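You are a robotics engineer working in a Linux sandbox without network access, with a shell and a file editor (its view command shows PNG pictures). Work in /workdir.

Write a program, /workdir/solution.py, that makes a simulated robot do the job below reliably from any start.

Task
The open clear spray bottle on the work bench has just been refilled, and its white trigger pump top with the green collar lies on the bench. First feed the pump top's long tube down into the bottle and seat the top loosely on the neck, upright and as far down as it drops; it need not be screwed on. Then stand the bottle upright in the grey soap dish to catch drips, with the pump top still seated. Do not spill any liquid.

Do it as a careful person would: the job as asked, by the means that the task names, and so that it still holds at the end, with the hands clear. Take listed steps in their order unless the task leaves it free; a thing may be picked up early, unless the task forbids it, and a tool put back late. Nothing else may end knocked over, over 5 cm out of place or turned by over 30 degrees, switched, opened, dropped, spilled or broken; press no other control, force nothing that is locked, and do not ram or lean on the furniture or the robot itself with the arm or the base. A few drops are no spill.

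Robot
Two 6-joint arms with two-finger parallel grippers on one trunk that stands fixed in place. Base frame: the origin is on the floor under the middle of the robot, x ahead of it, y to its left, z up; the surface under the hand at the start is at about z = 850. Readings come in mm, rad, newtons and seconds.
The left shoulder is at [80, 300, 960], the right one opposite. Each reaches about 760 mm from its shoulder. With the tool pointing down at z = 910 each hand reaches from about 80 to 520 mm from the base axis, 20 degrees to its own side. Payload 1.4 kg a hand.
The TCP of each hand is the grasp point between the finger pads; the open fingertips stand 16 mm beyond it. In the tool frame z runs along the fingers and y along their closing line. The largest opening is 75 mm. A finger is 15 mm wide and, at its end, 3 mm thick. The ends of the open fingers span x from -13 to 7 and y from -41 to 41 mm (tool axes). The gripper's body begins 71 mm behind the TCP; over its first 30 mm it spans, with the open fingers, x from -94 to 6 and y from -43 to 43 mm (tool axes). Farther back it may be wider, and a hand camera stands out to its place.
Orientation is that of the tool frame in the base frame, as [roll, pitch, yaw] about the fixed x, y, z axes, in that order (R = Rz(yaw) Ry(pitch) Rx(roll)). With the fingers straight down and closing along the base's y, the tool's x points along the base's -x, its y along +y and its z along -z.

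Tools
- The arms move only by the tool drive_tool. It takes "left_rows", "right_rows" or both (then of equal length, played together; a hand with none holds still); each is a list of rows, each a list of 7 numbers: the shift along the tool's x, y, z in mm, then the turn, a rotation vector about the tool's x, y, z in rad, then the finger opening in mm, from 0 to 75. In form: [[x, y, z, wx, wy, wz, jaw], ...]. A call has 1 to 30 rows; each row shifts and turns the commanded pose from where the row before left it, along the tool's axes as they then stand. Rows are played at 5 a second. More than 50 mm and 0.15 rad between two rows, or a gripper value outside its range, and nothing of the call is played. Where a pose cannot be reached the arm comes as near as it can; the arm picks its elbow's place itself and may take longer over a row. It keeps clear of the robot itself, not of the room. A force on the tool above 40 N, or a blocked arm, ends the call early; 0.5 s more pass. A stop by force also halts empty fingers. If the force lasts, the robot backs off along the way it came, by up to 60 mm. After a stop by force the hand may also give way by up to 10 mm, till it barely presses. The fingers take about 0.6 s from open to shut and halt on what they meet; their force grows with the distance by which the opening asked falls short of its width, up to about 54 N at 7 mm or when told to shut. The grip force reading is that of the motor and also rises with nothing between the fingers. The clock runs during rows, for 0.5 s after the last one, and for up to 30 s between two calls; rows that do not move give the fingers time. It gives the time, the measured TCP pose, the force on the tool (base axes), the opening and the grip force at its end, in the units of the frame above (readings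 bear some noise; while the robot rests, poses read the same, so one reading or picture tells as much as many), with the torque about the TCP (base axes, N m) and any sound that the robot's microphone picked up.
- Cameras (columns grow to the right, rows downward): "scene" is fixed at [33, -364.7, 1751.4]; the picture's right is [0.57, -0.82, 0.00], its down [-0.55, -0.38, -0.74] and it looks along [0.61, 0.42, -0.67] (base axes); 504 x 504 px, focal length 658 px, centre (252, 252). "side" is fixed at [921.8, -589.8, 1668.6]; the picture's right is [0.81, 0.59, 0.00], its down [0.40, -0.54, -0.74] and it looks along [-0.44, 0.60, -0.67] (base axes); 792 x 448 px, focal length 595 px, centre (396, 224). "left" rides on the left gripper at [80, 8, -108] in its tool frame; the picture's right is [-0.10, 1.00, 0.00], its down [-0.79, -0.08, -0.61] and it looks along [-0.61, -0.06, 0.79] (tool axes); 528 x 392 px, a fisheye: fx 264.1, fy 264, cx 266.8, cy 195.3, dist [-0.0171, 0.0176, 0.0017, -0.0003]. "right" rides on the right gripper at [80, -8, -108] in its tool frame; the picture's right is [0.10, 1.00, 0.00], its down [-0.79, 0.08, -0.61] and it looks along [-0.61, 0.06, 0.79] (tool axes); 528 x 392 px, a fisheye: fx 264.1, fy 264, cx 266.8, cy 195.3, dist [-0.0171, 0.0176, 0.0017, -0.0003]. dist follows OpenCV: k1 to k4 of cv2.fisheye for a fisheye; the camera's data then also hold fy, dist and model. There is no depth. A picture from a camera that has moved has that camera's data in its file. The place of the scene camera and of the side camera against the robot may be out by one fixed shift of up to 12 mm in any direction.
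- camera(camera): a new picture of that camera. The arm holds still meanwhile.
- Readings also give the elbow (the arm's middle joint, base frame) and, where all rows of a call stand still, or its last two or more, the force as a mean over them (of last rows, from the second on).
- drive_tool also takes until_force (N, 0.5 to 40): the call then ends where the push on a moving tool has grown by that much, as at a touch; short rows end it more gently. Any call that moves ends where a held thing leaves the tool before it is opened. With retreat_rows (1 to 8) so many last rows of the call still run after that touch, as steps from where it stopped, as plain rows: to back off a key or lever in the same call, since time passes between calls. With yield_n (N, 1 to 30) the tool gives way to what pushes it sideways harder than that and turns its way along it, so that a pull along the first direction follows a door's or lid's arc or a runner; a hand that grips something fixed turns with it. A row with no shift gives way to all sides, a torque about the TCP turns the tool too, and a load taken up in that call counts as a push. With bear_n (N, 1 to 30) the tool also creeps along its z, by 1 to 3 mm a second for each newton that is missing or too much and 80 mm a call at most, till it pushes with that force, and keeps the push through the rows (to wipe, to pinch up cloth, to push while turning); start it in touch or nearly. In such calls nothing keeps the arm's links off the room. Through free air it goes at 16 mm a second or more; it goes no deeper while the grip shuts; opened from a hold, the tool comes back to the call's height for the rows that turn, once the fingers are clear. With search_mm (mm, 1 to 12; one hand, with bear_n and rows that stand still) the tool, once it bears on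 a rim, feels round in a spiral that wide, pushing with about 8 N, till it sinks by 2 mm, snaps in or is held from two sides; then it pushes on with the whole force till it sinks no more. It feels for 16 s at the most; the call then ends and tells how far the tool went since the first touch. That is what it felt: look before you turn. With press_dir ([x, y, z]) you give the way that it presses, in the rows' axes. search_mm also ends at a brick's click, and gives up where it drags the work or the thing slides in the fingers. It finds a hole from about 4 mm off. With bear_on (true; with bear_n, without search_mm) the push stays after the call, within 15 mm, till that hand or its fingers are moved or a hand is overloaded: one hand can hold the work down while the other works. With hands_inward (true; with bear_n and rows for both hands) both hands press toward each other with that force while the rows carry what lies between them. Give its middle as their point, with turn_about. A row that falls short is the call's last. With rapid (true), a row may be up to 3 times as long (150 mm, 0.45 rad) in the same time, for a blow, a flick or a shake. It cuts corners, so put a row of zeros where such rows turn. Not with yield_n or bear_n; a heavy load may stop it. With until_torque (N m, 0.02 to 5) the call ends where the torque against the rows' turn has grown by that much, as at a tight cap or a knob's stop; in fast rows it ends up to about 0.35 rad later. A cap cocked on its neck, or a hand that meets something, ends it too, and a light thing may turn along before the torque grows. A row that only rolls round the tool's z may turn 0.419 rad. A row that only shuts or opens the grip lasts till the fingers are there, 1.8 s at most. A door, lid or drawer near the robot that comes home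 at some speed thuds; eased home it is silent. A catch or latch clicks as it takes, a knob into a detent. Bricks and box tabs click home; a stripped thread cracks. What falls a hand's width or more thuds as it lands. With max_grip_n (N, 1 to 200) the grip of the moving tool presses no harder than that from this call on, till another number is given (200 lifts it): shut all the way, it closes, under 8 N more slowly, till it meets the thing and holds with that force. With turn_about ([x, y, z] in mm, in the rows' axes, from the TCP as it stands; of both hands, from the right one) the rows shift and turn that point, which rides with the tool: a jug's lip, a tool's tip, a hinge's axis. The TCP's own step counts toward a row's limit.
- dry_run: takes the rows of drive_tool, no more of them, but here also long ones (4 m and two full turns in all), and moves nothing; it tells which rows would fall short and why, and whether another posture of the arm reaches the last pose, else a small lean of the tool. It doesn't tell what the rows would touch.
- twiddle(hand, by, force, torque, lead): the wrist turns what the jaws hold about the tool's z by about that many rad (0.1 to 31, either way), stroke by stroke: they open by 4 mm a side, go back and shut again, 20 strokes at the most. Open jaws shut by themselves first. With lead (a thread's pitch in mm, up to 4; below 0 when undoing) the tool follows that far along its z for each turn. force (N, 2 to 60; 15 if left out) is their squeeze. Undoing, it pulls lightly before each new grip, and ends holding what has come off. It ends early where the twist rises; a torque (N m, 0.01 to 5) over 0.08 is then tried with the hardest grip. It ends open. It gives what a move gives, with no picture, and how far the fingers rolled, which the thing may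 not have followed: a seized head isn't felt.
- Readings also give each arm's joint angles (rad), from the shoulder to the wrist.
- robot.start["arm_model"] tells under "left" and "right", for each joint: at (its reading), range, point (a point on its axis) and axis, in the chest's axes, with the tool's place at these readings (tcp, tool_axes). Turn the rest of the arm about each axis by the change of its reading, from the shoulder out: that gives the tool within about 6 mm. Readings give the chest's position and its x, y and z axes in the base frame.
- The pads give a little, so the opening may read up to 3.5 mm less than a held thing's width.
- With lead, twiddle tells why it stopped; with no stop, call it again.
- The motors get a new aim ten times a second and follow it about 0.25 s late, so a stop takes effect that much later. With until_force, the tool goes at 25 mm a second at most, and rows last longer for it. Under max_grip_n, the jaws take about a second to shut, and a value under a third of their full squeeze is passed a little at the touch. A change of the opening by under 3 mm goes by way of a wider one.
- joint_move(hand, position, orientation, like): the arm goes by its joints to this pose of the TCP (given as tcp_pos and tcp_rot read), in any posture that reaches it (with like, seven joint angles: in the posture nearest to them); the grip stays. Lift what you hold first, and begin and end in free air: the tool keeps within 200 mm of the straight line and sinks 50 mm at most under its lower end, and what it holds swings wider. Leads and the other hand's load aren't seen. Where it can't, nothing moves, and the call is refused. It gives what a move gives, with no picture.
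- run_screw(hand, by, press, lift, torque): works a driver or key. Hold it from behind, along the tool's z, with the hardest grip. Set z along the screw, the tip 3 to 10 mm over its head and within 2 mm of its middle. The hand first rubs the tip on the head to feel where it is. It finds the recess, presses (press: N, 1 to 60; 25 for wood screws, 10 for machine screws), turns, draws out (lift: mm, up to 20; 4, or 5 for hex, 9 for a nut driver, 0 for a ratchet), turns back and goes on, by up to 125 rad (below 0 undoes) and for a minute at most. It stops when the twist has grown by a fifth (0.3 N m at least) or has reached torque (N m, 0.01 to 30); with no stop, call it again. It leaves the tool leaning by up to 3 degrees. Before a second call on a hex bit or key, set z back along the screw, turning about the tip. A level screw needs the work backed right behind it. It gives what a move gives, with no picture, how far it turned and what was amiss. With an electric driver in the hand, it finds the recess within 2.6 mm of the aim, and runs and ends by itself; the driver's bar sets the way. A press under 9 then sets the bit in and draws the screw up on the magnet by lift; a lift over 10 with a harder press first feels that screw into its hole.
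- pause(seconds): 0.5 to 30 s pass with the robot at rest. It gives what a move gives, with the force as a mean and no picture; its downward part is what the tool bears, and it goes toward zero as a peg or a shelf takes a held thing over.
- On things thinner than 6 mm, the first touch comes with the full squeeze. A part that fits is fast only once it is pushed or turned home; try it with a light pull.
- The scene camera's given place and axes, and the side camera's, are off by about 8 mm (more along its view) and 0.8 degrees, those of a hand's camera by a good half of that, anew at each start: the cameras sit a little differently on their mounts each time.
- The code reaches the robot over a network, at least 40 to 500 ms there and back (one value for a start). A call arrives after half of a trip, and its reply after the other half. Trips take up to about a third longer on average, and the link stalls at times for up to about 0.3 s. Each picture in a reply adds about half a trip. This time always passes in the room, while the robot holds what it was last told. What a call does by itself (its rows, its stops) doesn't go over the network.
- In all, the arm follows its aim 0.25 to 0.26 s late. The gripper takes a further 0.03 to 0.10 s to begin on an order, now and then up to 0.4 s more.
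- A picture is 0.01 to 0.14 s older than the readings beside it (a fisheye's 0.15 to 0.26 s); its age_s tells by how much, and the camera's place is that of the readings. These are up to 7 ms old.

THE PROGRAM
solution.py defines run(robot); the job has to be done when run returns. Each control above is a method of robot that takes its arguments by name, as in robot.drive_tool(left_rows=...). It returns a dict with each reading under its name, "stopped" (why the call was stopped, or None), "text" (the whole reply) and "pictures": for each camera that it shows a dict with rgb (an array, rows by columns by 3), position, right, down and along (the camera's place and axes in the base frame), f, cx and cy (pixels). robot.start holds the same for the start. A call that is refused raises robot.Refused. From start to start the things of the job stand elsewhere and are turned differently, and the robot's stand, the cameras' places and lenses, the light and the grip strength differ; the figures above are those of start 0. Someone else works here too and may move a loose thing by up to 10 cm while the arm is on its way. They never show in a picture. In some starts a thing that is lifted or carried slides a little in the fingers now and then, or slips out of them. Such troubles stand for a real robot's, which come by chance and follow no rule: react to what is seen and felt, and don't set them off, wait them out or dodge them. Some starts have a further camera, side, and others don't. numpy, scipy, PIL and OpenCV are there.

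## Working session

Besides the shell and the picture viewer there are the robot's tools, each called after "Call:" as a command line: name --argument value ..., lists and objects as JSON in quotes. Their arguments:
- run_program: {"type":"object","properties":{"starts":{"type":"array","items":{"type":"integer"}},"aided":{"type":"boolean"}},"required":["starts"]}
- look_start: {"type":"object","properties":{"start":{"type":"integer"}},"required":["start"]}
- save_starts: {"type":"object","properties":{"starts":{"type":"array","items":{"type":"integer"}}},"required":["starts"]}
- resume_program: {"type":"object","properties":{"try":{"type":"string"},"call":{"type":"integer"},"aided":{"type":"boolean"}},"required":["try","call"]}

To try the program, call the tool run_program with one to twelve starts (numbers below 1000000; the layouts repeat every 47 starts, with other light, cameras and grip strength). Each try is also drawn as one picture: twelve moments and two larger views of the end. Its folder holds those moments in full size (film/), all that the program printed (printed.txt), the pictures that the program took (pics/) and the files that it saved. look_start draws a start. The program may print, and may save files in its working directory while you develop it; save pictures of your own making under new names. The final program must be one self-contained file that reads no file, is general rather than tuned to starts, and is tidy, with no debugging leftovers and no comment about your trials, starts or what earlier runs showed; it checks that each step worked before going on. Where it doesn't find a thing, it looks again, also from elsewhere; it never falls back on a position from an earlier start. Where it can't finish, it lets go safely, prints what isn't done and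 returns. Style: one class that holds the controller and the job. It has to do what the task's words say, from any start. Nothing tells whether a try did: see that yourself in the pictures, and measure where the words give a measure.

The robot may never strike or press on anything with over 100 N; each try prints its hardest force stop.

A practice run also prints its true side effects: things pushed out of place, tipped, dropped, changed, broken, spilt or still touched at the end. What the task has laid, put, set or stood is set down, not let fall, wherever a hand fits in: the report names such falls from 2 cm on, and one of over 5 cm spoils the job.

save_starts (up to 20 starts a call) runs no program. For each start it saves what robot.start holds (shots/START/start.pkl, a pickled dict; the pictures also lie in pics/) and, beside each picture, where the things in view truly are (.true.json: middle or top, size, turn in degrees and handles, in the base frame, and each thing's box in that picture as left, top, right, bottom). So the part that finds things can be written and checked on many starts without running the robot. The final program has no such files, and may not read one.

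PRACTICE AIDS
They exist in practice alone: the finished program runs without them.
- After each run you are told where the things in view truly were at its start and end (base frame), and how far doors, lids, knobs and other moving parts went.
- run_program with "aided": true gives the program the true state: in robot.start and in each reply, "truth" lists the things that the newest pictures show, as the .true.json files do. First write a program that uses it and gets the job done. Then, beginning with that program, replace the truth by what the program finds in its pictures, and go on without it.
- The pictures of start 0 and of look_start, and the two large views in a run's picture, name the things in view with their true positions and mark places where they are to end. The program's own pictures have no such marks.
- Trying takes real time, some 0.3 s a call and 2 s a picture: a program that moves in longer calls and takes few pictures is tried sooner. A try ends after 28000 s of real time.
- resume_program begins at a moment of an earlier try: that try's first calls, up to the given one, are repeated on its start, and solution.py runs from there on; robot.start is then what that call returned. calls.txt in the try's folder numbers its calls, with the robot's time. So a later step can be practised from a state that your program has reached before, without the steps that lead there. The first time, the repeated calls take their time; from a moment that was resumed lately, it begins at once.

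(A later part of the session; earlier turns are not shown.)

```bash
cd /workdir/dev; cat parts/40_plan.py; cat mkresume.py mk.sh
```

```text
    # ---------------------------------------------------------------- planning

    def tube_depth(self):
        """How far the tube is down the bottle; negative if it is not in the neck."""
        top = inv(self.where["bottle"]) @ self.where["top"]
        depth = RIM - self.placed(top, TUBE_TIP * UP)[2]
        return depth if norm(self.placed(top, (TUBE_TIP + depth) * UP) - RIM * UP) < 20 else -1

    def top_is_seated(self):
        return self.tube_depth() > FULL_DEPTH - 8 and self.tilt_of(self.where["top"]) < 9

    def cargo(self, thing):
        """What moves when a thing is carried."""
        return ["bottle", "top"] if thing == "bottle" and self.tube_depth() > 0 else [thing]

    def effort(self, hand, poses, obstacles, opening=None):
        """A cost for each pose that grows as reach or room runs out.

        It is infinite without either, or with one finger under the other, which could not let go.
        """
        slack, cost = self.slack(hand, poses), np.full(poses.shape[:-2], np.inf)
        reached = (slack > (0 if hand == self.holder else 0.08)) & (abs(poses[..., 2, 1]) < 0.6)
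        room, height = self.clearance(hand, poses[reached], obstacles, opening)
        cost[reached] = np.where((room > 3) & (height > 0), 2 * np.maximum(25 - room, 0), np.inf)
        return cost + 100 * np.maximum(0.3 - slack, 0)

    def grips(self, hand, thing, pose):
        """The tool poses, in a thing's frame, at which a hand can take it, and their costs."""
        if thing == "top":
            spin, pitch, flip, depth = self.combinations(
                (0, 12, -12, 24, -24, 82, -82, 90, -90, 98, -98), range(-24, 25, 8), (0, 180), (10, 0, -3))
            grips = self.backed(self.aimed(np.zeros(3), spin, pitch, flip), -depth)
            costs = np.minimum(abs(spin), 40) + abs(pitch) / 2 + flip / 10 + 2 * (10 - depth)
            costs[np.where(abs(spin) > 45, depth > 0, abs(pitch - 4) > 12)] = np.inf
        else:
            heading, pitch = self.combinations(range(0, 360, 6), (0, 10, -10, 20))
            grips, costs = self.backed(self.aimed(WAIST * UP, heading, pitch), -6), abs(pitch - 5) / 2
            if "top" in self.cargo(thing):
                head = self.balls("top", pose @ inv(self.where[thing]) @ self.where["top"])[:6]
                for opening in (WIDTH[thing], OPEN):
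                    costs += self.effort(hand, pose @ grips, head, opening) / 2
        tools = pose @ grips
        tools = np.array([tools, self.raised(tools, 30), self.backed(tools, STANDOFF)])
        costs += self.effort(hand, tools, self.obstacles(self.cargo(thing)), OPENING[thing]).mean(0)
        return grips[costs < np.inf], costs[costs < np.inf]

    def ways(self, thing, courses, start=None):
        """For each course, a series of poses of a thing: the cost and the best hand and grip."""
        obstacles = self.obstacles(self.cargo(thing))
        tables, choices = [np.full((len(courses), 1), np.inf)], [(None, None)]
        for hand in [self.holder] if self.held and start is None else SIDE:
            if self.held and start is None:
                grips, costs = inv(self.holds[thing])[None], 0
            else:
                grips, costs = self.grips(hand, thing, self.where[thing] if start is None else start)
            tools = courses[:, None] @ grips[:, None]
            tools = np.concatenate([tools, self.backed(tools[:, :, -1:], STANDOFF)], 2)
            tables.append(costs + self.effort(hand, tools, obstacles, OPENING[thing]).mean(2))
            choices += [(hand, grip) for grip in grips]
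        table = np.hstack(tables)
        return table.min(1), [choices[index] for index in table.argmin(1)]

    @staticmethod
    def cheapest(thing, costs, choices, goals):
        """The plan with the least cost; None if there is no possible one."""
        if np.isfinite(costs).any():
            return Plan(thing, *choices[costs.argmin()], goals[costs.argmin()], costs.min())
        return None

    def feeding(self, heading, away, lean, depth):
        """Poses of the top with its tube so deep in the neck. At first it leans toward the arm."""
        lean = lean * np.interp(depth, (25, 80, 140, 190), (1, 0.6, 0.3, 0))
        axes = self.turned("z", away) @ self.turned("y", -lean) @ self.turned("z", heading - away)
        below_rim = np.interp(depth, (4, 25), (0, 12))
        along = depth - below_rim + TUBE_TIP
        bend = np.interp(along, *np.transpose(RINGS["tube"])[[0, 4]])
        through = self.raised(self.shifted(axes, self.placed(self.where["bottle"], RIM * UP)), -below_rim)
        return through @ self.shifted(np.eye(4), -np.stack([bend, 0 * bend, along], -1))

    def bottle_bearings(self):
        return [self.bearing(hand, self.where["bottle"]) for hand in SIDE]

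    def plan_feeding(self):
        """How to put the top on the bottle; the goal is a heading, a direction and a lean."""
        styles = self.combinations(range(0, 360, 8), self.bottle_bearings(), (0, 5, 9, 13))
        costs, choices = self.ways("top", self.feeding(*styles[..., None], [-HOVER, 80, 140, 210]))
        return self.cheapest("top", costs + styles[2] / 2, choices, styles.T)

    def unhandiness(self, thing, poses):
        """A cost for resting poses of a thing that are far from either arm or close to others."""
        balls = self.balls(thing, poses)
        room = self.gaps(balls, self.obstacles(self.cargo(thing))).min(-1)
        reach = np.max([norm((poses[..., :3, 3] - self.arm_root(hand))[..., :2], axis=-1)
                        for hand in SIDE], axis=0)
        unsafe = (room < 15) | (balls[..., 0].min(-1) < self.bench_edge + 45)
        return np.maximum(reach - 540, 0) / 2 + np.maximum(70 - room, 0) + 1000 * unsafe

    def free_spots(self, thing):
        """Other poses in which a thing can safely rest on the bench and their costs, handiest first."""
        if thing == "bottle":
            rests = self.turned("z", np.arange(0, 360, 15))
        else:
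            rests = np.concatenate([self.aimed(height * UP, np.arange(0, 360, 15), pitch, roll)
                                    for height, pitch, roll in TOP_RESTS])
        places = self.combinations(np.arange(max(self.bench_edge + 70, 470), self.bench_edge + 330, 30),
                                   range(-300, 301, 30), [BENCH]).T
        poses = self.shifted(rests, places[:, None]).reshape(-1, 4, 4)
        distances = norm((poses - self.where[thing])[:, :2, 3], axis=1)
        unmoved = norm(self.balls(thing, poses) - self.balls(thing, self.where[thing]), axis=2).max(1) < 40
        costs = self.unhandiness(thing, poses) + distances / 10 + 1000 * unmoved
        best = costs.argsort()[:(costs < 1000).sum()]
        return poses[best], costs[best]

    def landings(self, poses):
        return self.raised(poses[:, None], [40, 0])

    def dish_goals(self):
        return self.raised(self.where["dish"], DISH_FLOOR) @ self.turned("z", [0, 180])

    def plan_into_dish(self):
        goals = self.dish_goals()
        return self.cheapest("bottle", *self.ways("bottle", self.landings(goals)), goals)

    def plan_shifting(self, thing):
        """How to put a thing on a handier spot, from which one grip takes it to its goal."""
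        spots, unhandy = (values[:220 if thing == "bottle" else 650] for values in self.free_spots(thing))
        costs, choices = self.ways(thing, self.landings(spots))
        away, turn = self.combinations(self.bottle_bearings(), (0, 90, -90))
        goals = self.dish_goals() if thing == "bottle" else self.feeding(away + turn, away, 13, -HOVER)
        onward = [self.ways(thing, self.landings(spots), goal)[0] for goal in goals]
        return self.cheapest(thing, costs + unhandy + np.min(onward, 0, initial=200), choices, spots)

    def touchdown(self):
        """A pose in which a pivoted top touches the bench as it did at rest, and is nearly level."""
        hold, rest = self.holds["top"], self.taken_from
        poses = rest @ inv([inv(self.grip)] + self.line(inv(self.grip), hold, 20, 0.1)) @ hold
        balls = self.balls("top", poses)
        lowest = (balls[0, :, 2] - balls[0, :, 3]).argmin()
        poses = self.shifted(poses, (self.balls("top", rest) - balls)[:, lowest, :3])
        tips = np.array([self.apart(pose, rest)[1] for pose in poses])
        return poses[(self.ways("top", self.landings(poses))[0] + 300 * tips**2).argmin()]

    def plan_next(self):
        """What to pick up next. Things are shifted only where the job's next step needs it."""
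        if self.top_is_seated():
            return self.plan_into_dish() or self.plan_shifting("bottle")
        gain = (self.unhandiness("bottle", self.where["bottle"])
                - self.free_spots("bottle")[1].min(initial=1000))
        first, second = ("bottle", "top") if gain > 20 else ("top", "bottle")
        feeding = self.plan_feeding()
        if feeding and (feeding.cost < 55 or first == "top" or self.tube_depth() > 0):
            return feeding
        return self.plan_shifting(first) or feeding or self.plan_shifting(second)
# mkresume.py RUN PICKCALL THING HAND : solution that resumes with the job's state as after that pick
from lib import *
import sys,zlib,base64,subprocess
S=build('1','2','3','4'); R=Run(S,sys.argv[1]); i=int(sys.argv[2]); th,h=sys.argv[3:5]; j=R.j
W={}
for f in R.fits:
    if max(f[2])<=i and f[-1]>.6: W['top' if f[1]=='cap' else f[1]]=f[5]
j.where=W; j.reading=R.log[i][2]; T=j.pose(h)
st=dict(R.state,where=W,holder=h,held=th,holds={p:np.linalg.inv(T)@W[p] for p in j.cargo(th)},grip=np.linalg.inv(W[th])@T,taken_from=W[th],jaw={k:0 if k==h else 75. for k in S.SIDE})
st['load']={k:sum(S.WEIGHT[p] for p in st['holds'])*(k==h) for k in S.SIDE}
subprocess.run('./mk.sh')
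open('/workdir/solution.py','a').write(f'''
def experiment(j):
    import zlib,base64
    j.__dict__.update(_pickle.loads(zlib.decompress(base64.b64decode({base64.b64encode(zlib.compress(pickle.dumps(st)))!r}))))
    j.prepare=lambda:([j.renew_command(h) for h in SIDE],j.follow_hand(),j.attempt(j.place_{th}))
    j.run()
''')
#!/bin/bash
cd /workdir/dev
if [ "$1" = final ]; then cat parts/* > ../solution.py; else cat parts/* devwrap.py > ../solution.py; fi
python3 -c "import ast;ast.parse(open('/workdir/solution.py').read())"; wc -l ../solution.py
```

```bash
cd /workdir/dev; cat parts/20_arm.py parts/24_move.py
```

```text
class SprayBottleJob:
    """The controller and the job. A step that fails raises RuntimeError."""

    def __init__(self, robot):
        self.robot = robot
        self.reading = robot.start
        self.command = {hand: self.read_pose(hand) for hand in SIDE}
        self.jaw = {hand: OPEN for hand in SIDE}
        self.load = {hand: 0.0 for hand in SIDE}
        self.start_joints = {hand: self.read_joints(hand) for hand in SIDE}
        self.joint_error = {hand: np.zeros(6) for hand in SIDE}
        self.base_error = {hand: np.zeros(3) for hand in SIDE}
        self.mount_error = {hand: np.eye(4) for hand in SIDE}
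        self.unblocked = {}
        self.random = np.random.default_rng(0)
        self.surfaces = {part: self.surface(part) for part in RINGS}
        self.where = {}
        self.bench_edge = 0.0
        self.clutter = np.zeros((0, 4))
        self.holder = self.held = self.grip = self.taken_from = None
        self.holds = {}
        self.way_out = {}
        self.setbacks = 0

    # ---------------------------------------------------------------- geometry

    @staticmethod
    def frame(position=(0, 0, 0), turn=(0, 0, 0)):
        """The pose with this position and rotation vector."""
        pose = np.eye(4)
        pose[:3, :3] = cv2.Rodrigues(np.array(turn, float))[0]
        pose[:3, 3] = position
        return pose

    @staticmethod
    def turned(axis, degrees):
        """Turns about the axis "x", "y" or "z", as poses."""
        a, b = {"x": (1, 2), "y": (2, 0), "z": (0, 1)}[axis]
        angle = np.radians(degrees)
        pose = np.zeros(np.shape(angle) + (4, 4)) + np.eye(4)
        pose[..., a, a] = pose[..., b, b] = np.cos(angle)
        pose[..., b, a], pose[..., a, b] = np.sin(angle), -np.sin(angle)
        return pose

    @staticmethod
    def shifted(pose, shift):
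        change = np.zeros(np.shape(shift)[:-1] + (4, 4))
        change[..., :3, 3] = shift
        return pose + change

    def raised(self, pose, height):
        return self.shifted(pose, np.multiply.outer(height, UP))

    def backed(self, pose, distance):
        return self.shifted(pose, -np.asarray(distance)[..., None] * pose[..., :3, 2])

    def aimed(self, position, heading, pitch, roll=0.0):
        """Tool poses whose fingers point along a heading, pitched down and rolled (degrees)."""
        axes = self.turned("z", heading) @ self.turned("y", 90 + pitch) @ self.turned("z", roll)
        return self.shifted(axes, position)

    @staticmethod
    def placed(pose, points):
        return np.asarray(points, float) @ pose[:3, :3].T + pose[:3, 3]

    @staticmethod
    def turn_of(pose):
        return Rotation.from_matrix(pose[:3, :3]).as_rotvec()

    @staticmethod
    def heading_of(vector):
        return np.degrees(np.arctan2(vector[1], vector[0]))

    @staticmethod
    def tilt_of(pose):
        return np.degrees(np.arccos(np.clip(pose[2, 2], -1, 1)))

    @staticmethod
    def combinations(*choices):
        """One array for each list of choices; together they run through all combinations."""
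        return np.reshape(np.meshgrid(*choices), (len(choices), -1))

    def apart(self, a, b):
        """The distance and the angle between two poses."""
        step = inv(a) @ b
        return norm(step[:3, 3]), norm(self.turn_of(step))

    # -------------------------------------------------------------- kinematics

    @staticmethod
    def arm_root(hand):
        return np.array([60.0, 300.0 * SIDE[hand], 960.0])

    def joints(self, hand, read):
        """Joint angles of read poses; out of reach, the elbow comes out straight."""
        x, y, z = np.moveaxis(read[..., :3, :] @ np.r_[WRIST, 1] - self.arm_root(hand), -1, 0)
        swing = np.arctan2(y, x)
        axes = self.turned("z", -np.degrees(swing)) @ read
        lean = (np.arctan2(axes[..., 0, 2], axes[..., 2, 2]) + 1) % (2 * np.pi) - 1
        upper, fore, last = LINKS[:3]
        out, rise = np.hypot(x, y) - 20 - last * np.sin(lean), z - last * np.cos(lean)
        cosine = np.clip((out**2 + rise**2 - upper**2 - fore**2) / (2 * upper * fore), -1, 1)
        elbow = np.arccos(cosine)
        shoulder = np.arctan2(out, rise) - np.arctan2(fore * np.sin(elbow), upper + fore * cosine)
        return np.stack([swing, shoulder, elbow, lean - shoulder - elbow,
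                         np.arcsin(np.clip(axes[..., 1, 2], -1, 1)),
                         np.arctan2(axes[..., 1, 0], axes[..., 1, 1])], axis=-1)

    def arm_points(self, hand, joints):
        """The elbow, the joint after it, the wrist and the motor that stands off the wrist."""
        swing, leans = joints[..., :1], np.insert(joints[..., 1:4], 3, -np.pi / 2, -1).cumsum(-1)
        out, rise = 20 + np.cumsum(LINKS * np.sin(leans), -1), np.cumsum(LINKS * np.cos(leans), -1)
        return self.arm_root(hand) + np.stack([out * np.cos(swing), out * np.sin(swing), rise], -1)

    def forward(self, hand, joints):
        """The read pose of these joint angles."""
        swing, shoulder, elbow, bend, sway, roll = np.moveaxis(np.degrees(joints), -1, 0)
        axes = (self.turned("z", swing) @ self.turned("y", shoulder + elbow + bend)
                @ self.turned("x", -sway) @ self.turned("z", roll))
        wrist = self.arm_points(hand, joints)[..., 2, :]
        return self.shifted(axes, wrist - axes[..., :3, :3] @ WRIST)

    def pose_at(self, hand, joints):
        """The true pose at these read joint angles."""
        return self.shifted(self.forward(hand, joints + self.joint_error[hand]),
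                            self.base_error[hand])

    def joints_for(self, hand, pose):
        """The read joint angles at which the tool truly has this pose."""
        return (self.joints(hand, self.shifted(pose, -self.base_error[hand]))
                - self.joint_error[hand])

    def slack(self, hand, poses):
        """How far the tightest joint stays from its end; negative if a pose is out of reach."""
        joints = self.joints_for(hand, poses)
        reach_left = 0.37 * (joints[..., 2] ** 2 - JOINT_LOW[2] ** 2)
        return np.minimum(np.minimum(joints - JOINT_LOW, JOINT_HIGH - joints).min(-1), reach_left)

    def read_pose(self, hand):
        turn = Rotation.from_euler("xyz", self.reading[hand + "_tcp_rot"]).as_rotvec()
        return self.frame(self.reading[hand + "_tcp_pos"], turn)

    def read_joints(self, hand):
        return self.joints(hand, self.read_pose(hand))

    def pose(self, hand):
        return self.pose_at(hand, self.read_joints(hand))

    def gap(self, hand):
        return self.reading[hand + "_finger_gap"]

    def bearing(self, hand, pose):
        return self.heading_of(pose[:3, 3] - self.arm_root(hand))

    def eye_pose(self, hand, eye, heading, pitch, roll=0.0):
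        """The tool pose that puts the hand's camera at this place."""
        return self.aimed(eye, heading, pitch, roll) @ self.frame((-80, -8 * SIDE[hand], 108))

    def mirrored_look(self, hand, look):
        (x, y, z), heading, pitch, roll = look
        sign = -SIDE[hand]
        return self.eye_pose(hand, (x, sign * y, z), sign * heading, pitch, sign * roll)

    # ------------------------------------------------------------------ motion

    @staticmethod
    def eased(steps):
        """Shares of a way that begin and end gently, none longer than one of so many steps."""
        even = np.linspace(0, 1, int(1.4 * steps) + 2)[1:]
        return 0.2 * even + 0.8 * even**2 * (3 - 2 * even)

    def line(self, start, end, step, turn):
        """Poses along a straight line, at most so many mm and rad apart."""
        steps = max(np.divide(self.apart(start, end), (step, turn)))
        whole_turn, whole_shift = self.turn_of(inv(start) @ end), (end - start)[:3, 3]
        return [self.shifted(start @ self.frame(turn=whole_turn * share), whole_shift * share)
                for share in (self.eased(steps) if steps > 1 else [1])]

    def arc(self, hand, start, end, step):
        """Joint angles along a straight line between two postures, about so many mm apart."""
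        poses = self.forward(hand, np.linspace(start, end, 5))
        distance, angle = np.sum([self.apart(a, b) for a, b in zip(poses, poses[1:])], axis=0)
        return start + np.outer(self.eased(max(distance, 330 * angle) / step), end - start)

    def sag(self, hand, joints):
        """How far the soft joints give under the hand's load."""
        heights = self.forward(hand, joints + np.eye(7, 6) / 1000)[:, 2, 3]
        return (heights[:6] - heights[6]) * self.load[hand] / STIFFNESS

    def aim_for(self, hand, joints):
        return self.forward(hand, np.clip(joints + self.sag(hand, joints), JOINT_LOW, JOINT_HIGH))

    def commands(self, hand, postures, lag=0.0):
        """Read poses that lead the arm through postures, ahead by its friction and its sag.

        A long lead is taken back at the end, since an arm that rests far from its command
        counts as blocked.
        """
        path, before = [self.command[hand]], self.read_joints(hand)
        for joints in postures:
            way = np.clip((joints - before) / 0.015, -1, 1)
            lag, before = lag + np.maximum(FRICTION - lag * np.sign(way), 0) * way, joints
            path += self.line(path[-1], self.aim_for(hand, joints + lag), 49, 0.148)
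        if self.apart(path[-1], self.forward(hand, before))[0] > LONG_LEAD:
            path += [path[-1]] + self.line(path[-1], self.aim_for(hand, before), 49, 0.148)
        return path[1:]

    def renew_command(self, hand):
        """After a move that was cut short the command is unknown: give one that holds the arm."""
        self.command[hand] = goal = self.aim_for(hand, self.read_joints(hand))
        self.reading = self.robot.joint_move(
            hand=hand, position=goal[:3, 3].tolist(), like=list(self.reading[hand + "_joint angles"]),
            orientation=Rotation.from_matrix(goal[:3, :3]).as_euler("xyz").tolist())

    def drive(self, paths, rest=1):
        """Play read poses for one or both hands."""
        count = max(len(path) for path in paths.values()) + rest
        for first in range(0, count, 30):
            rows, command = {hand + "_rows": [] for hand in paths}, dict(self.command)
            for hand, path in paths.items():
                for index in range(first, min(first + 30, count)):
                    pose = path[index] if index < len(path) else command[hand]
                    step, command[hand] = inv(command[hand]) @ pose, pose
                    row = np.r_[step[:3, 3], self.turn_of(step), self.jaw[hand]]
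                    rows[hand + "_rows"].append(row.tolist())
            self.reading = self.robot.drive_tool(**rows, max_grip_n=GRIP_FORCE)
            self.command, stopped = command, self.reading["stopped"]
            cut_short = stopped or "out of reach" in self.reading["text"]
            for hand in paths if cut_short else ():
                self.attempt(self.renew_command, hand)
            self.follow_hand()
            if stopped:
                raise RuntimeError(f"a move was stopped: {stopped}")
            if cut_short:
                return

    def follow_hand(self):
        for thing, hold in self.holds.items():
            self.where[thing] = self.pose(self.holder) @ hold

    def slide(self, hand, *goals, step=18.0):
        """Go straight through poses, allowing for how far the joints now trail their command."""
        now, poses = self.read_joints(hand), [self.pose(hand)]
        for goal in goals:
            poses += self.line(poses[-1], goal, step, step / 250)
        lag = self.joints(hand, self.command[hand]) - now - self.sag(hand, now)
        self.drive({hand: self.commands(hand, self.joints_for(hand, np.array(poses[1:])), lag)})

    def settle(self, hand, goal, within=2.0, step=18.0, tries=4):
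        """Go straight to a pose and correct until the tool is there."""
        for _ in range(tries):
            distance, angle = self.apart(self.pose(hand), goal)
            if distance < within and angle < 0.008 + 0.004 * within:
                return
            self.slide(hand, goal, step=step)

    def bear(self, hand, load):
        """Aim at where the hand now is, so that it bears this load (N) and presses on nothing."""
        self.load[hand] = load
        goal = self.commands(hand, [self.read_joints(hand)])[-1]
        self.drive({hand: self.line(self.command[hand], goal, 10, 0.04)})

    def set_jaw(self, hand, opening):
        self.jaw[hand] = opening
        self.drive({hand: []}, rest=2)

    # ----------------------------------------------------------- keeping clear

    @staticmethod
    def balls(name, poses):
        balls = np.array(BALLS[name], float)
        moved = np.column_stack([balls[:, :3], np.ones(len(balls))]) @ np.swapaxes(poses, -1, -2)
        moved[..., 3] = balls[:, 3]
        return moved

    def arm_balls(self, hand, poses, opening=None):
        """Balls that cover the forearm and the hand; with no opening given, also what it holds."""
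        forearm = FOREARM @ self.arm_points(hand, self.joints_for(hand, poses))
        balls = [np.insert(forearm, 3, FOREARM_RADII, axis=-1), self.balls("hand", poses)]
        if opening is None and hand == self.holder:
            balls += [self.balls(thing, poses @ hold) for thing, hold in self.holds.items()]
        for side in (1, -1):
            shift = side * (opening or self.gap(hand)) / 2
            finger = self.shifted(np.diag([1, side, 1, 1]), (0, shift, 0))
            balls.append(self.balls("finger", poses @ finger))
        return np.concatenate(balls, -2)

    def obstacles(self, without=()):
        """Balls for the clutter and for the loose things that are not held."""
        return np.vstack([self.clutter] + [self.balls(thing, pose) for thing, pose in self.where.items()
                                           if thing not in without and thing not in self.holds])

    def all_obstacles(self, hand):
        """The obstacles together with the other arm."""
        return np.vstack([self.obstacles(), self.arm_balls(OTHER[hand], self.pose(OTHER[hand]))])

    @staticmethod
    def gaps(balls, others):
        """For each ball, the space between it and the nearest of the others."""
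        distances, nearest = KDTree(others[:, :3]).query(balls[..., :3], k=4)
        return (distances - others[nearest, 3]).min(-1) - balls[..., 3]

    def clearance(self, hand, poses, obstacles, opening=None):
        """The arm's distance from the obstacles, and its height over the bench."""
        balls = self.arm_balls(hand, poses, opening)
        return self.gaps(balls, obstacles).min(-1), (balls[..., 2] - balls[..., 3]).min(-1) - BENCH

    def travel(self, hand, goal):
        """Go to a pose by the shortest way that keeps clear, over at most two stopovers."""
        start, obstacles = self.pose(hand), self.all_obstacles(hand)
        stops = [self.mirrored_look(hand, look) for look in SURVEY_LOOKS + CALIBRATION_LOOKS[:4]]
        for pose in (start, goal):
            inward = -self.turned("z", self.bearing(hand, pose))[:3, 0]
            stops += [self.backed(pose, 60)] + [
                self.shifted(pose, back * inward + rise * UP) for back, rise
                in ((0, 80), (0, 170), (40, 280), (70, 0), (70, 110), (150, 40), (150, 200))]
        joints = self.joints_for(hand, np.array([start, goal] + stops)).clip(JOINT_LOW, JOINT_HIGH)
        poses = self.pose_at(hand, joints)
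        costs = cdist(joints, joints) * 100 + cdist(poses[:, :3, 3], poses[:, :3, 3]) + 30
        if hand == self.holder:
            costs += 3 * np.maximum(self.bench_edge + 90 - poses[:, 0, 3], 0)
        between = range(2, len(joints))
        routes = sorted([(0, 1)] + [(0, a, 1) for a in between]
                        + [(0, a, b, 1) for a in between for b in between if a != b],
                        key=lambda route: costs[route[:-1], route[1:]].sum())
        room_at_ends = np.minimum(*self.clearance(hand, poses[:2], obstacles))

        @cache
        def leeway(a, b):
            postures = np.linspace(joints[a], joints[b], int(costs[a, b] / 20) + 3)
            room = np.minimum(*self.clearance(hand, self.pose_at(hand, postures), obstacles))
            wanted = (room_at_ends + 120 * cdist(postures, joints[:2]) - 5).min(1, initial=30)
            return (room - wanted).min()

        for shortfall in (0, 15):
            for route in routes:
                legs = list(zip(route, route[1:]))
                if all(leeway(a, b) > -shortfall for a, b in legs):
                    step = 36 if hand == self.holder else 47
                    postures = [self.arc(hand, joints[a], joints[b], step) for a, b in legs]
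                    return self.drive({hand: self.commands(hand, np.vstack(postures))})
        raise RuntimeError(f"the {hand} arm has no clear way")
```

```bash
cd /workdir/dev; cat parts/30_see.py; cat devwrap.py
```

```text
    # -------------------------------------------------------------- perception

    @staticmethod
    def surface(part):
        """A grid of points and normals on a part."""
        rings = np.array(RINGS[part], float)
        lids, (first, last) = rings[[0, -1]] * [1, 0.7, 0.7, 1, 1], CLOSED_ENDS.get(part, (1, 1))
        rings = np.vstack([lids[:first], rings, lids[1:1 + last]])
        run = np.r_[0, np.cumsum(np.ceil(np.hypot(*np.diff(rings[:, :2], axis=0).T) / 1.5))]
        height, length, width, square, shift = (
            np.interp(np.arange(run[-1] + 1), run, values)[:, None] for values in rings.T)
        angle = np.linspace(0, 2 * np.pi, 17 if part == "tube" else 81)
        radius = (abs(np.cos(angle)) ** square + abs(np.sin(angle)) ** square) ** (-1 / square)
        points = np.stack([shift + length * radius * np.cos(angle),
                           width * radius * np.sin(angle), height + 0 * angle], axis=-1)
        normals = np.cross(np.gradient(points, axis=1), np.gradient(points, axis=0))
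        grid = np.stack([points, normals / norm(normals, axis=-1, keepdims=True)], 2)
        return grid[..., ::-1] if part in ("head", "nozzle") else grid

    def maps(self, view):
        """Colour evidence. Bottle, tube and dish are all a little bluer than bench and walls."""
        if "maps" not in view:
            unblocked = self.unblocked[view["hand"]] > 0
            colour = cv2.GaussianBlur(np.float32(view["rgb"]), (0, 0), 0.8)
            colour /= np.median(colour[unblocked], axis=0)
            red, green, blue = np.log(colour + 0.2).transpose(2, 0, 1)
            tint = blue - (red + green) / 2
            greenness = np.minimum(green - red, 2.5 * (green - blue))
            greenish = np.clip((greenness - 0.1) / 0.15, 0, 1) * (tint > -0.05)
            spot = cv2.dilate(greenish, np.ones((7, 7)))
            ridge = cv2.morphologyEx(tint, cv2.MORPH_TOPHAT, np.ones((13, 13))) * (1 - spot)
            dark = np.uint8((colour.max(2) < 0.35) & (greenness < 0.1) & (tint < 0.06))
            view["maps"] = {
                "tint": tint, "green": greenness / 5, "greenish": greenish, "spot": spot,
                "free": np.float32(unblocked & (cv2.dilate(dark, np.ones((3, 3))) == 0)),
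                "pale": np.clip(tint / 0.03, 0, 1),
                "bluish": np.clip((tint - 0.02) / 0.03, 0, 1) * (tint < 0.45),
                "blue": np.clip((tint - 0.13) / 0.05, 0, 1) * (tint < 0.45),
                "thin": cv2.dilate(np.clip((ridge - 0.02) / 0.02, 0, 1), np.ones((5, 5)))}
        return view["maps"]

    def sample(self, view, name, pixels):
        """A map's values at pixels; zero outside the picture."""
        return ndimage.map_coordinates(self.maps(view)[name], [pixels[..., 1], pixels[..., 0]],
                                       order=1)

    def rate(self, probes, views, places, turns):
        """How well the colours at a thing's probes fit, for many places or many turns."""
        rating = 0
        for points, name, weight in PROBES[probes]:
            points = np.asarray(points, float) @ np.swapaxes(turns, -1, -2) + places[..., None, :]
            hits, seen = 0, 0
            for view in views:
                pixels = self.project(view, points)
                free = self.sample(view, "free", pixels)
                hits, seen = hits + free * self.sample(view, name, pixels), seen + free
            rating += weight * hits.mean(-1) / np.maximum(seen.mean(-1), 2)
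        return rating

    def behind_bottle(self, view, points):
        eye, balls = view["pose"][:3, 3], self.balls("bottle", self.where["bottle"])
        rays, centres = points[:, None] - eye, balls[:, :3] - eye
        share = (rays * centres).sum(2, keepdims=True) / (rays * rays).sum(2, keepdims=True)
        return (norm(rays * share.clip(0, 1) - centres, axis=2) < balls[:, 3] + 9).any(1)

    def shows_dish(self, view):
        points = self.placed(self.where["dish"], CIRCLE * 40 + 20 * UP)
        free = self.sample(view, "free", self.project(view, points))
        return (free * ~self.behind_bottle(view, points)).mean() > 0.8

    def outline(self, part, view, pose):
        """Points on a part's silhouette in a picture: in its own axes, as pixels, and inward."""
        grid = self.surfaces[part]
        eye = self.placed(inv(pose), view["pose"][:3, 3])
        facing = ((eye - grid[:, :, 0]) * grid[:, :, 1]).sum(-1)
        found = []
        for cells, values in ((grid, facing), (grid.swapaxes(0, 1), facing.T)):
            flips = values[:-1] * values[1:] < 0
            before, after = values[:-1][flips, None, None], values[1:][flips, None, None]
            found.append((cells[:-1][flips] * after - cells[1:][flips] * before) / (after - before))
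        found, nearest = np.concatenate(found), 80 if part == "tube" else 0
        points, normals = found[norm(found[:, 0] - eye, axis=1) > nearest].swapaxes(0, 1)
        pixels = self.project(view, self.placed(pose, points))
        inward = self.project(view, self.placed(pose, points - 0.1 * normals)) - pixels
        inward /= norm(inward, axis=1, keepdims=True)
        _, keep = np.unique((pixels - 2 * inward) // 3 @ [1, 4096], return_index=True)
        return points[keep], pixels[keep], inward[keep]

    def edge_profiles(self, part, view, pixels, inward, offsets):
        """How clearly a part's colour begins at each offset from its outline, and could at best."""
        where = pixels[:, None] + inward[:, None] * offsets[:, None]
        colour = self.sample(view, "green" if part in GREEN_PARTS else "tint", where)
        free = self.sample(view, "free", where)

        def farther_in(values, distance):
            return ndimage.shift(values, (0, -2 * distance), order=0, mode="nearest")

        outside = farther_in(ndimage.uniform_filter1d(colour, 5), -3)
        contrast = farther_in(colour, 1 if part == "tube" else 2) - outside
        rise = np.gradient(colour, offsets, axis=1)
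        strength = np.maximum(rise, 0) / np.hypot(ndimage.maximum_filter1d(rise, 9), 0.005)
        strength *= np.clip((contrast - 0.008) / 0.017, 0, 1)
        if part in GREEN_PARTS:
            free, plain = farther_in(free, 3), 1
        else:
            plain = np.clip((0.08 - abs(outside)) / 0.04, 0, 1) * (contrast > -0.02)
        return strength * free * (0.15 + 0.85 * plain), free * (0.35 + 0.65 * plain)

    def sway(self, view, place):
        """Three shifts by which a place may seem off in a picture: across, up and along the sight."""
        sight = place - view["pose"][:3, 3]
        distance = norm(sight)
        axes = self.aimed(place, self.heading_of(sight), -np.degrees(np.arcsin(sight[2] / distance)))
        return (axes[:3, :3] * (np.array([1.5, 1, 0]) + distance * np.array([3, 3, 30]) / 1000)).T

    def fit(self, shape, views, start, spread):
        """The pose near start at which an outline best follows the edges, and its match (0 to 1)."""
        doubts = np.array([np.diag(spread[:3]), np.diag(np.radians(spread[3:]))]
                          + [self.sway(view, start[:3, 3]) for view in views])
        guess, pose = np.zeros((len(doubts), 3)), start
        for reach in (45, 15, 6):
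            offsets = np.arange(-reach - 3, reach + 3.1, 0.5)
            profiles, slopes, owners = [], [], []
            for index, view in enumerate(views, 2):
                seen = self.shifted(pose, guess[index] @ doubts[index])
                for part in SHAPES[shape]:
                    points, pixels, inward = self.outline(part, view, seen)
                    nudged = self.project(view, self.placed(seen, points) + np.eye(3)[:, None] / 10)
                    slope = np.zeros((len(points),) + guess.shape)
                    slope[:, 0] = slope[:, index] = 10 * ((nudged - pixels) * inward).sum(2).T
                    slope[:, 1] = np.cross(points, slope[:, 0] @ seen[:3, :3])
                    slopes.append(np.einsum("kij,nkj->nki", doubts, slope).reshape(-1, guess.size))
                    strength, free = self.edge_profiles(part, view, pixels, inward, offsets)
                    if part == "dish":
                        hidden = self.behind_bottle(view, self.placed(seen, points))
                        strength[hidden], free[hidden] = 0, free[hidden] / 4
                    profiles.append((strength, free))
                    owners += [part] * len(points)
            (strength, free), slope = np.concatenate(profiles, axis=1), np.concatenate(slopes)
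            step = self.best_step(strength, offsets, slope, guess.ravel(), reach / 45)
            guess += step.reshape(-1, 3)
            pose = self.shifted(pose @ self.frame(turn=step[3:6] @ doubts[1]), step[:3] @ doubts[0])
        near = np.abs(offsets - (slope @ step)[:, None]) < 0.8
        strength, free, owners = (strength * near).max(1), (free * near).max(1), np.array(owners)
        member = np.array([owners == part for part in SHAPES[shape]])
        weights = (np.minimum(member @ free, 40) + 5) * list(SHAPES[shape].values())
        return pose, np.average(member @ strength / (member @ free + 3), weights=weights)

    def best_step(self, strength, offsets, slope, guess, doubt):
        """The step that lays most outline points on edges: a narrowing search, then a polish."""
        useful = strength.max(1) > 0.1
        strength, slope, step = strength[useful] ** 2, slope[useful], np.zeros(len(guess))
        if len(slope) < 5:
            return step
        doubt = np.eye(len(step)) * doubt**2
        for _ in range(10):
            steps = self.random.multivariate_normal(step, doubt, 300, method="cholesky")
            shifts = steps @ slope.T
            width = max(np.median(shifts.std(0)) / 2, 0.5)
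            table = ndimage.gaussian_filter1d(strength, 2 * width) * np.hypot(1, width)
            table[:, [0, -1]] = 0
            cells = np.clip(2 * (shifts - offsets[0]) + 0.5, 0, len(offsets) - 1).astype(int)
            merit = table[np.arange(len(table)), cells].sum(1) - ((guess + steps) ** 2).sum(1)
            best = steps[np.argsort(merit)[-40:]]
            doubt = 0.8 * (best - step).T @ (best - step) / 40 + 0.1 * doubt
            step = best.mean(0)
        for width in (2.5, 2, 1.5, 1.5, 1.2, 1.2):
            pull = strength ** 2 * np.exp(-0.5 * ((offsets - (slope @ step)[:, None]) / width) ** 2)
            mass = pull.sum(1) + 1e-9
            weighted = slope.T * mass / (mass + 1)
            step = np.linalg.solve(weighted @ slope + 2 * np.eye(len(step)),
                                   weighted @ (pull @ offsets / mass) - 2 * guess)
        return step

    def first_guesses(self, thing, views, place):
        """Poses from which to fit a thing that seems to be at a place."""
        if thing != "top":
            return self.shifted(self.turned("z", np.arange(0, 180, 45)), place)
        nearby = place + np.mgrid[-8:9:2, -8:9:2, -8:9:2].reshape(3, -1).T
        place = nearby[self.rate("top", views, nearby, np.eye(3)).argsort()[-40:]].mean(0)
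        turns = Rotation.random(16000, self.random).as_matrix()
        turns = turns[place[2] + TUBE_TIP * turns[:, 2, 2] > BENCH - 12]
        rating, guesses = self.rate("tube", views, place, turns), []
        for _ in range(2):
            turn = turns[rating.argmax()]
            rating[turns[:, :, 2] @ turn[:, 2] > 0.98] = 0
            rolled = turn @ self.turned("z", np.arange(0, 360, 10))[:, :3, :3]
            fitness = ndimage.uniform_filter1d(self.rate("head", views, place, rolled), 3, mode="wrap")
            guesses.append(self.frame(place, self.turn_of(rolled[fitness.argmax()])))
        return guesses

    def search(self, thing, views, low, high):
        """Poses and matches for the likeliest places of a thing between two corners."""
        places = np.mgrid[tuple(slice(a, b + 1, 9.0) for a, b in zip(low, high))].reshape(3, -1).T
        if thing == "top":
            green = sum(self.sample(view, "spot", self.project(view, places)) for view in views)
            places = places[green.argsort()[-8000:]]
        rating, found = self.rate(thing, views, places, np.eye(3)), []
        for _ in range(4):
            if rating.max() < 0.3 or any(match > CLEAR_MATCH for _, match in found):
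                break
            place = places[rating.argmax()]
            rating[norm(places - place, axis=1) < 45] = 0
            found += [self.fit(thing, views, guess, SPREAD[thing])
                      for guess in self.first_guesses(thing, views, place)]
        return found

    def note(self, thing, found):
        """Adopt the best of some poses and matches, if it is good enough."""
        pose, match = max(found, key=lambda entry: entry[1], default=(None, 0))
        if match > FAIR_MATCH:
            self.where[thing] = pose
            if thing == self.held:
                change = inv(self.pose(self.holder)) @ pose @ inv(self.holds[thing])
                self.holds = {part: change @ hold for part, hold in self.holds.items()}
                self.follow_hand()
        return match > FAIR_MATCH

    def locate(self, thing, views, low=(230, -650, BENCH), high=(900, 550, BENCH)):
        """Find a loose thing where it was last seen, or else between two corners."""
        found = []
        if thing in self.where:
            found.append(self.fit(thing, views, self.where[thing], SPREAD[thing]))
        if not found or found[0][1] < CLEAR_MATCH:
            found += self.search(thing, views, low, high)
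        return self.note(thing, found)

    def shape_of(self, thing):
        return "cap" if thing == "top" and self.tube_depth() > 120 else thing

    def confirm(self, thing, views, refine=True):
        """Check that a loose thing is still where it was, and refine its pose."""
        shape, before = self.shape_of(thing), self.where[thing]
        pose, match = self.fit(shape, views, before, SPREAD[thing])
        distance, angle = self.apart(pose, before)
        if match < FAIR_MATCH or distance > STRAY[thing] or angle > 0.35:
            raise RuntimeError(f"the {thing} is not seen where it was")
        if refine:
            self.where[thing] = self.fit(shape, views, before, FINE_SPREAD[thing])[0]

    def grip_has_changed(self):
        return abs(self.gap(self.holder) - WIDTH[self.held]) > 4.5

    def has_slipped(self):
        distance, angle = self.apart(inv(self.holds[self.held]), self.grip)
        return distance > 16 or angle > 0.35 or self.grip_has_changed()

    def bottle_has_sunk(self):
        """Whether a held bottle has slid so far that it stands on the bench or in the dish."""
        return self.held == "bottle" and self.has_slipped() and self.where["bottle"][2, 3] < BENCH + 16

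    def check_hold(self, views):
        """Measure how the held thing now sits between the fingers, where it may slide or pivot."""
        thing, tool, found = self.held, self.pose(self.holder), []
        shape, may_have_slid = self.shape_of(thing), thing == "bottle" or self.grip_has_changed()
        if self.gap(self.holder) < 15:
            raise RuntimeError(f"the {thing} has slipped from the fingers")
        for pivot, slide in self.combinations(PIVOTS if shape == "top" else [0],
                                              SLIDES if may_have_slid else [0]).T:
            start = tool @ self.turned("y", pivot) @ self.holds[thing] @ self.frame(-slide * UP)
            pose, match = self.fit(shape, views, start, SLIDE_SPREAD if slide else HOLD_SPREAD[shape])
            found.append((pose, match - abs(pivot) / 1200 - 0.03 * (slide > 0)))
            if match > CLEAR_MATCH:
                break
        if not self.note(thing, found):
            raise RuntimeError(f"the {thing} is not seen in the fingers")
        if self.bottle_has_sunk():
            raise RuntimeError("the bottle has slid down in the fingers")

    def mirror_line(self, thing, view, side):
        """How far to the side of its expected place a round stretch's axis is seen."""
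        name, values, heights, rings = ROUND[thing]
        axis = self.placed(self.where[thing], np.outer(heights, UP))
        points = axis[:, None] + np.outer(np.arange(-180, 181) / 5, side)
        colour = self.sample(view, name, self.project(view, points)).clip(*values)
        rise = ndimage.gaussian_filter(colour, (1.2, 3), order=(0, 1))
        rise /= np.hypot(rise, 0.002)
        rows, middles, leeway = np.ogrid[:len(heights), 120:241, -8:9]
        radii = np.int32(5 * np.interp(heights, *np.transpose(rings)[:2]))[rows] + leeway
        paired = np.maximum(rise[rows, middles - radii], 0) * np.maximum(-rise[rows, middles + radii], 0)
        offsets = np.arange(-60, 61) / 5
        return offsets[(paired.sum((0, 2)) / np.hypot(offsets, 9)).argmax()]

    def sight_neck(self):
        """Correct the neck's place against the collar by what each camera sees across its sight."""
        sides, offsets = [], []
        for view in self.look_with_both():
            side = np.cross(UP, (self.where["top"] - view["pose"])[:3, 3])
            sides.append(side / norm(side))
            neck, collar = (self.mirror_line(thing, view, sides[-1]) for thing in ("bottle", "top"))
            offsets.append(neck - collar)
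        correction = np.linalg.lstsq(sides, offsets, rcond=0.2)[0].clip(-6, 6)
        self.where["bottle"] = self.shifted(self.where["bottle"], correction)
        return correction

    def pooled(self, views, name, points):
        """A map's values at points, view by view, masked where a view does not show them."""
        pixels = [self.project(view, points) for view in views]
        return np.ma.array([self.sample(view, name, at) for view, at in zip(views, pixels)],
                           mask=[self.sample(view, "free", at) < 0.99
                                 for view, at in zip(views, pixels)])

    def find_bench_edge(self, views):
        """The bench begins where the green of the cabinet under it ends."""
        points = np.moveaxis(np.mgrid[200:640:5.0, -400:300:10.0, BENCH:BENCH + 1], 0, -1)[:, :, 0]
        green = np.ma.median(self.pooled(views, "green", points), axis=(0, 2))
        self.bench_edge = points[(green[:-4] - green[4:]).argmax() + 2, 0, 0]

    def map_clutter(self, views):
        """Whatever else stands on the bench: columns that look coloured from all sides."""
        places = np.mgrid[self.bench_edge + 60:900:25, -650:551:25, BENCH + 12:BENCH + 240:25]
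        balls = np.insert(np.moveaxis(places, 0, -1), 3, 18, axis=-1)
        tint = abs(self.pooled(views, "tint", balls[..., :3]))
        solid = (tint.count(0) >= 4) & (tint.min(0).filled(0) > 0.02)
        for thing, pose in self.where.items():
            solid &= self.gaps(balls, self.balls(thing, pose)) > SHADOW[thing]
        self.clutter = balls[np.logical_and.accumulate(solid, axis=2)]


import pickle as _pickle, traceback as _tb
np.set_printoptions(suppress=True, linewidth=200, precision=1)
class Proxy:
    def __init__(s, r):
        s._r = r; s.start = r.start; s.Refused = r.Refused; s.log = []; s.t = {}; s.f = open('dbg.txt', 'w'); s._up('start', {}, r.start)
    def _up(s, n, k, o):
        s.fresh = {a['name']: a for a in o.get('truth') or []}; s.t.update(s.fresh)
        s.log.append((n, k, {**o, 'pictures': None, 'truth': {n: a for n, a in s.fresh.items() if 'spray' in n or n in ('trigger', 'soap dish')}}))
    def note(s, *a): print(len(s.log) - 1, *a, file=s.f, flush=True)
    def __getattr__(s, n):
        def f(**k):
            o = getattr(s._r, n)(**k); s._up(n, k, o)
            ex = [l for l in o['text'].split('\n') if not l.startswith(('left_', 'right_', 'chest', 'clock', 'right joints', 'left joints', 'taken')) and 'stops so far' not in l]
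            if ex or o.get('stopped'): s.note('   !!', o.get('stopped'), ex)
            return o
        return f
    def true(s, thing):
        J = SprayBottleJob; t = s.fresh
        n = {'bottle': 'spray bottle', 'neck': 'spray bottle', 'dish': 'soap dish'}.get(thing)
        if n:
            a = s.t.get(n)
            return a and J.frame(a['centre'][:2] + [a['foot_top_z'][0]], (0, 0, np.radians(a['yaw'])))
        if not all(k in t for k in ('spray nozzle', 'trigger', 'spray head')): return None
        x = np.array(t['spray nozzle']['axis']); y = np.array(t['trigger']['axis'])
        loc = np.array([[0, 0, 0], [40.6, 0, 120.3], [29.9, 0, 112.2], [47.6, 0, 120.3]])
        w = np.array([t['spray head']['centre'], t['spray nozzle']['pivot'], t['trigger']['pivot'], t['spray nozzle']['centre']])
        R = Rotation.align_vectors(np.vstack([w - w.mean(0), 100 * x, 100 * y]), np.vstack([loc - loc.mean(0), [100, 0, 0], [0, 100, 0]]))[0]
        return J.frame(w.mean(0) + R.apply([0, 0, 79.5] - loc.mean(0)), R.as_rotvec())
class Dev(SprayBottleJob):
    def __init__(s, r): super().__init__(r); s.fits = []; s.views = {}; s.ctx = []
    def look(s, hand):
        v = super().look(hand); v['i'] = len(s.robot.log) - 1; v['true'] = {t: s.robot.true(t) for t in ('bottle', 'dish', 'top')}; s.views[v['i']] = {**v, 'rgb': cv2.imencode('.png', v['rgb'])[1]}; return v
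    def e(s, thing, T=None, G=None):
        T = s.where.get(thing) if T is None else T; G = s.robot.true(thing) if G is None else G
        if T is None or G is None: return '?'
        r = np.degrees(s.turn_of(inv(G) @ T)) if thing in ('top', 'cap', 'collar') else [(s.heading_of(T[:3, 0]) - s.heading_of(G[:3, 0]) + 90) % 180 - 90]
        return 'err ' + ' '.join('%.1f' % x for x in (T - G)[:3, 3]) + ' / ' + ' '.join('%.0f' % x for x in r)
    def fit(s, shape, views, start, spread):
        T, q = super().fit(shape, views, start, spread); s.fits.append((s.ctx[-1], shape, [v['i'] for v in views], start, spread, T, q)); return T, q
    def tip(s, V):
        t = [v['true']['top'] for v in V if v['true']['top'] is not None]; b = V[-1]['true']['bottle']
        if s.held != 'top' or not t or b is None: return ''
        p = s.placed(t[-1], (6, 0, -217)) - b[:3, 3] - RIM * UP
        return 'tip %s' % p if norm(p) < 50 else ''
    def rel(s):
        b, t, d = (s.robot.true(k) for k in ('bottle', 'top', 'dish'))
        if b is None: return ''
        return 'TRUE bottle %s tilt %s' % (b[:3, 3], s.robot.t['spray bottle']['tilt']) + ('' if t is None else ' top-b %s tilt %.0f' % ((t - b)[:3, 3], s.tilt_of(t))) + (' in dish %s %.0f' % ((inv(d) @ b)[:3, 3], s.heading_of((inv(d) @ b)[:3, 0])) if d is not None and s.apart(d, b)[0] < 90 else '')
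def _wrap(name, show):
    base = getattr(SprayBottleJob, name)
    def f(s, *a, **k):
        s.ctx.append(name); n = len(s.fits); o = 'FAILED'
        try: o = base(s, *a, **k); return o
        finally:
            s.ctx.pop()
            try: t = show(s, o, *a)
            except Exception as e: t = repr(e)
            if t is not None: s.robot.note(name + ('!FAILED' if isinstance(o, str) else ''), t, *(['q', *['%.2f' % f[-1] for f in s.fits[n:][:14]]] if name in _Q else []))
    f.__name__ = name; setattr(Dev, name, f)
_Q = ('locate', 'locate_top', 'confirm', 'check_hold')
_h = lambda s: '%s %s' % (s.holds[s.held][:3, 3], np.degrees(s.turn_of(s.turned('y', 90) @ s.holds[s.held]))) if s.held else ''
for _n, _s in dict(
    calibrate=lambda s, o, v: (o, {h: np.degrees(s.joint_error[h]) for h in SIDE}), map_clutter=lambda s, o, v: (s.bench_edge, len(s.clutter)),
    locate=lambda s, o, t, v: f'{t} {o} {s.where[t][:3, 3]} {s.e(t)}', locate_top=lambda s, o, v: f'{o} {s.where["top"][:3, 3]} {s.e("top")} depth {s.tube_depth():.1f}',
    confirm=lambda s, o, t, v, r=True: f'{t} {s.e(t)} moved {s.apart(s.fits[-1][3], s.fits[-1 if isinstance(o, str) or not r else -2][5])[0]:.1f}', check_hold=lambda s, o, v: f'{_h(s)} {s.e(s.held)} {s.tip(v)}',
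    sight_neck=lambda s, o: f'{o} est {(s.where["top"] - s.where["bottle"])[:3, 3]} {s.rel()}', pick=lambda s, o, p: f'{p.thing} {p.hand} gap {s.gap(p.hand)} {_h(s)} {s.e(p.thing)}',
    release=lambda s, o: s.rel(), lower=lambda s, o, g: f'{s.where[s.held][2, 3] - g[2, 3]:.1f} {s.rel()}', seat_collar=lambda s, o, *g: f'{s.tube_depth():.1f} {s.rel()}',
    plan_feeding=lambda s, o, *a: o and f'{o.hand} {o.goal}', lift=lambda s, o, h: f'{h} {s.e(s.held)}', carry_bottle=lambda s, o, *w: f'{s.e("bottle")} {s.rel()}',
    settle=lambda s, o, h, g, *a: '%s %.1f' % ((s.pose(h) - g)[:3, 3], np.degrees(s.apart(s.pose(h), g)[1])) if s.apart(s.pose(h), g)[0] > (a[0] if a else 2) else None,
    advance=lambda s, o: f'{o} t={s.reading["clock"]}', recover=lambda s, o, g: g).items(): _wrap(_n, _s)
def run(robot):
    r = Proxy(robot); j = Dev(r)
    try: globals().get('experiment', Dev.run)(j)
    except Exception: r.note(_tb.format_exc()); raise
    finally:
        _pickle.dump(dict(log=r.log, fits=j.fits, views=j.views,
                          state={k: getattr(j, k) for k in ('joint_error', 'base_error', 'mount_error', 'unblocked', 'where', 'clutter', 'bench_edge')}), open('dev.pkl', 'wb'))
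```

Call:
resume_program --try "025_start28" --call 142 --aided true

```text
start 28: the program ran to its end; ended at 547 s after 171 calls; force stops 0; side effects: spray bench/cap is still touched; picture: runs/027_start28/film.png
truly, at the start (base frame, mm): spray head middle [471.0, -55.0, 883.0], turned -91.0 degrees; spray bottle middle [694.0, 3.0, 969.0], turned 140.0 degrees; soap dish middle [574.0, 189.0, 862.0], turned 55.0 degrees; spray nozzle middle [470.0, -182.0, 859.0], turned to 90.0 degrees (shut 0.0, open 90.0); trigger middle [470.0, -148.0, 868.0], turned to -0.0 degrees (shut 0.0, open 19.0); left bench drawer middle [621.0, 407.0, 712.0], slid to 0.0 (shut 0.0, open 340.0); measuring jug middle [713.0, -370.0, 922.0], turned -120.0 degrees; middle bench drawer middle [621.0, -120.0, 712.0], slid to 0.0 (shut 0.0, open 340.0); scouring sponge middle [750.0, 450.0, 865.0]; bottle brush middle [597.0, -700.0, 882.0], turned -88.0 degrees; right bench drawer middle [621.0, -647.0, 712.0], slid to 0.0 (shut 0.0, open 340.0)
truly, at the end (base frame, mm): spray head middle [250.0, -394.0, 1125.0], turned 138.0 degrees; spray bottle middle [596.0, -2.0, 969.0], turned 138.0 degrees; soap dish middle [574.0, 189.0, 862.0], turned 55.0 degrees; trigger middle [299.0, -343.0, 1063.0], turned to -0.0 degrees (shut 0.0, open 19.0); spray nozzle middle [315.0, -323.0, 1039.0], turned to 90.0 degrees (shut 0.0, open 90.0); measuring jug middle [713.0, -370.0, 922.0], turned -120.0 degrees
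truly, parts that move: spray nozzle turns from 0 (shut) to 90 (open) degrees: 90 at the start, 89.9 to 90 on the way, 90 at the end; trigger turns from 0 (shut) to 19 (open) degrees: -0 at the start, -0 to -0 on the way, -0 at the end; left bench drawer slides from 0 (shut) to 340 (open) mm: 0 at the start, 0 to 0 on the way, 0 at the end; middle bench drawer slides from 0 (shut) to 340 (open) mm: 0 at the start, 0 to 0 on the way, 0 at the end; right bench drawer slides from 0 (shut) to 340 (open) mm: 0 at the start, 0 to 0 on the way, 0 at the end; utility room light switch turns from -7 (shut) to 7 (open) degrees: 7 at the start, 7 to 7 on the way, 7 at the end; bathroom light switch turns from -7 (shut) to 7 (open) degrees: 7 at the start, 7 to 7 on the way, 7 at the end
place_top: the top is not seen where it was
advance: the top is not seen where it was
advance: the bottle, the dish and the top are not all to be seen
advance: the bottle is not seen where it was
advance: the top is not seen where it was
advance: the bottle, the dish and the top are not all to be seen
Not done: the bottle is not seen standing in the dish with its top seated.
```

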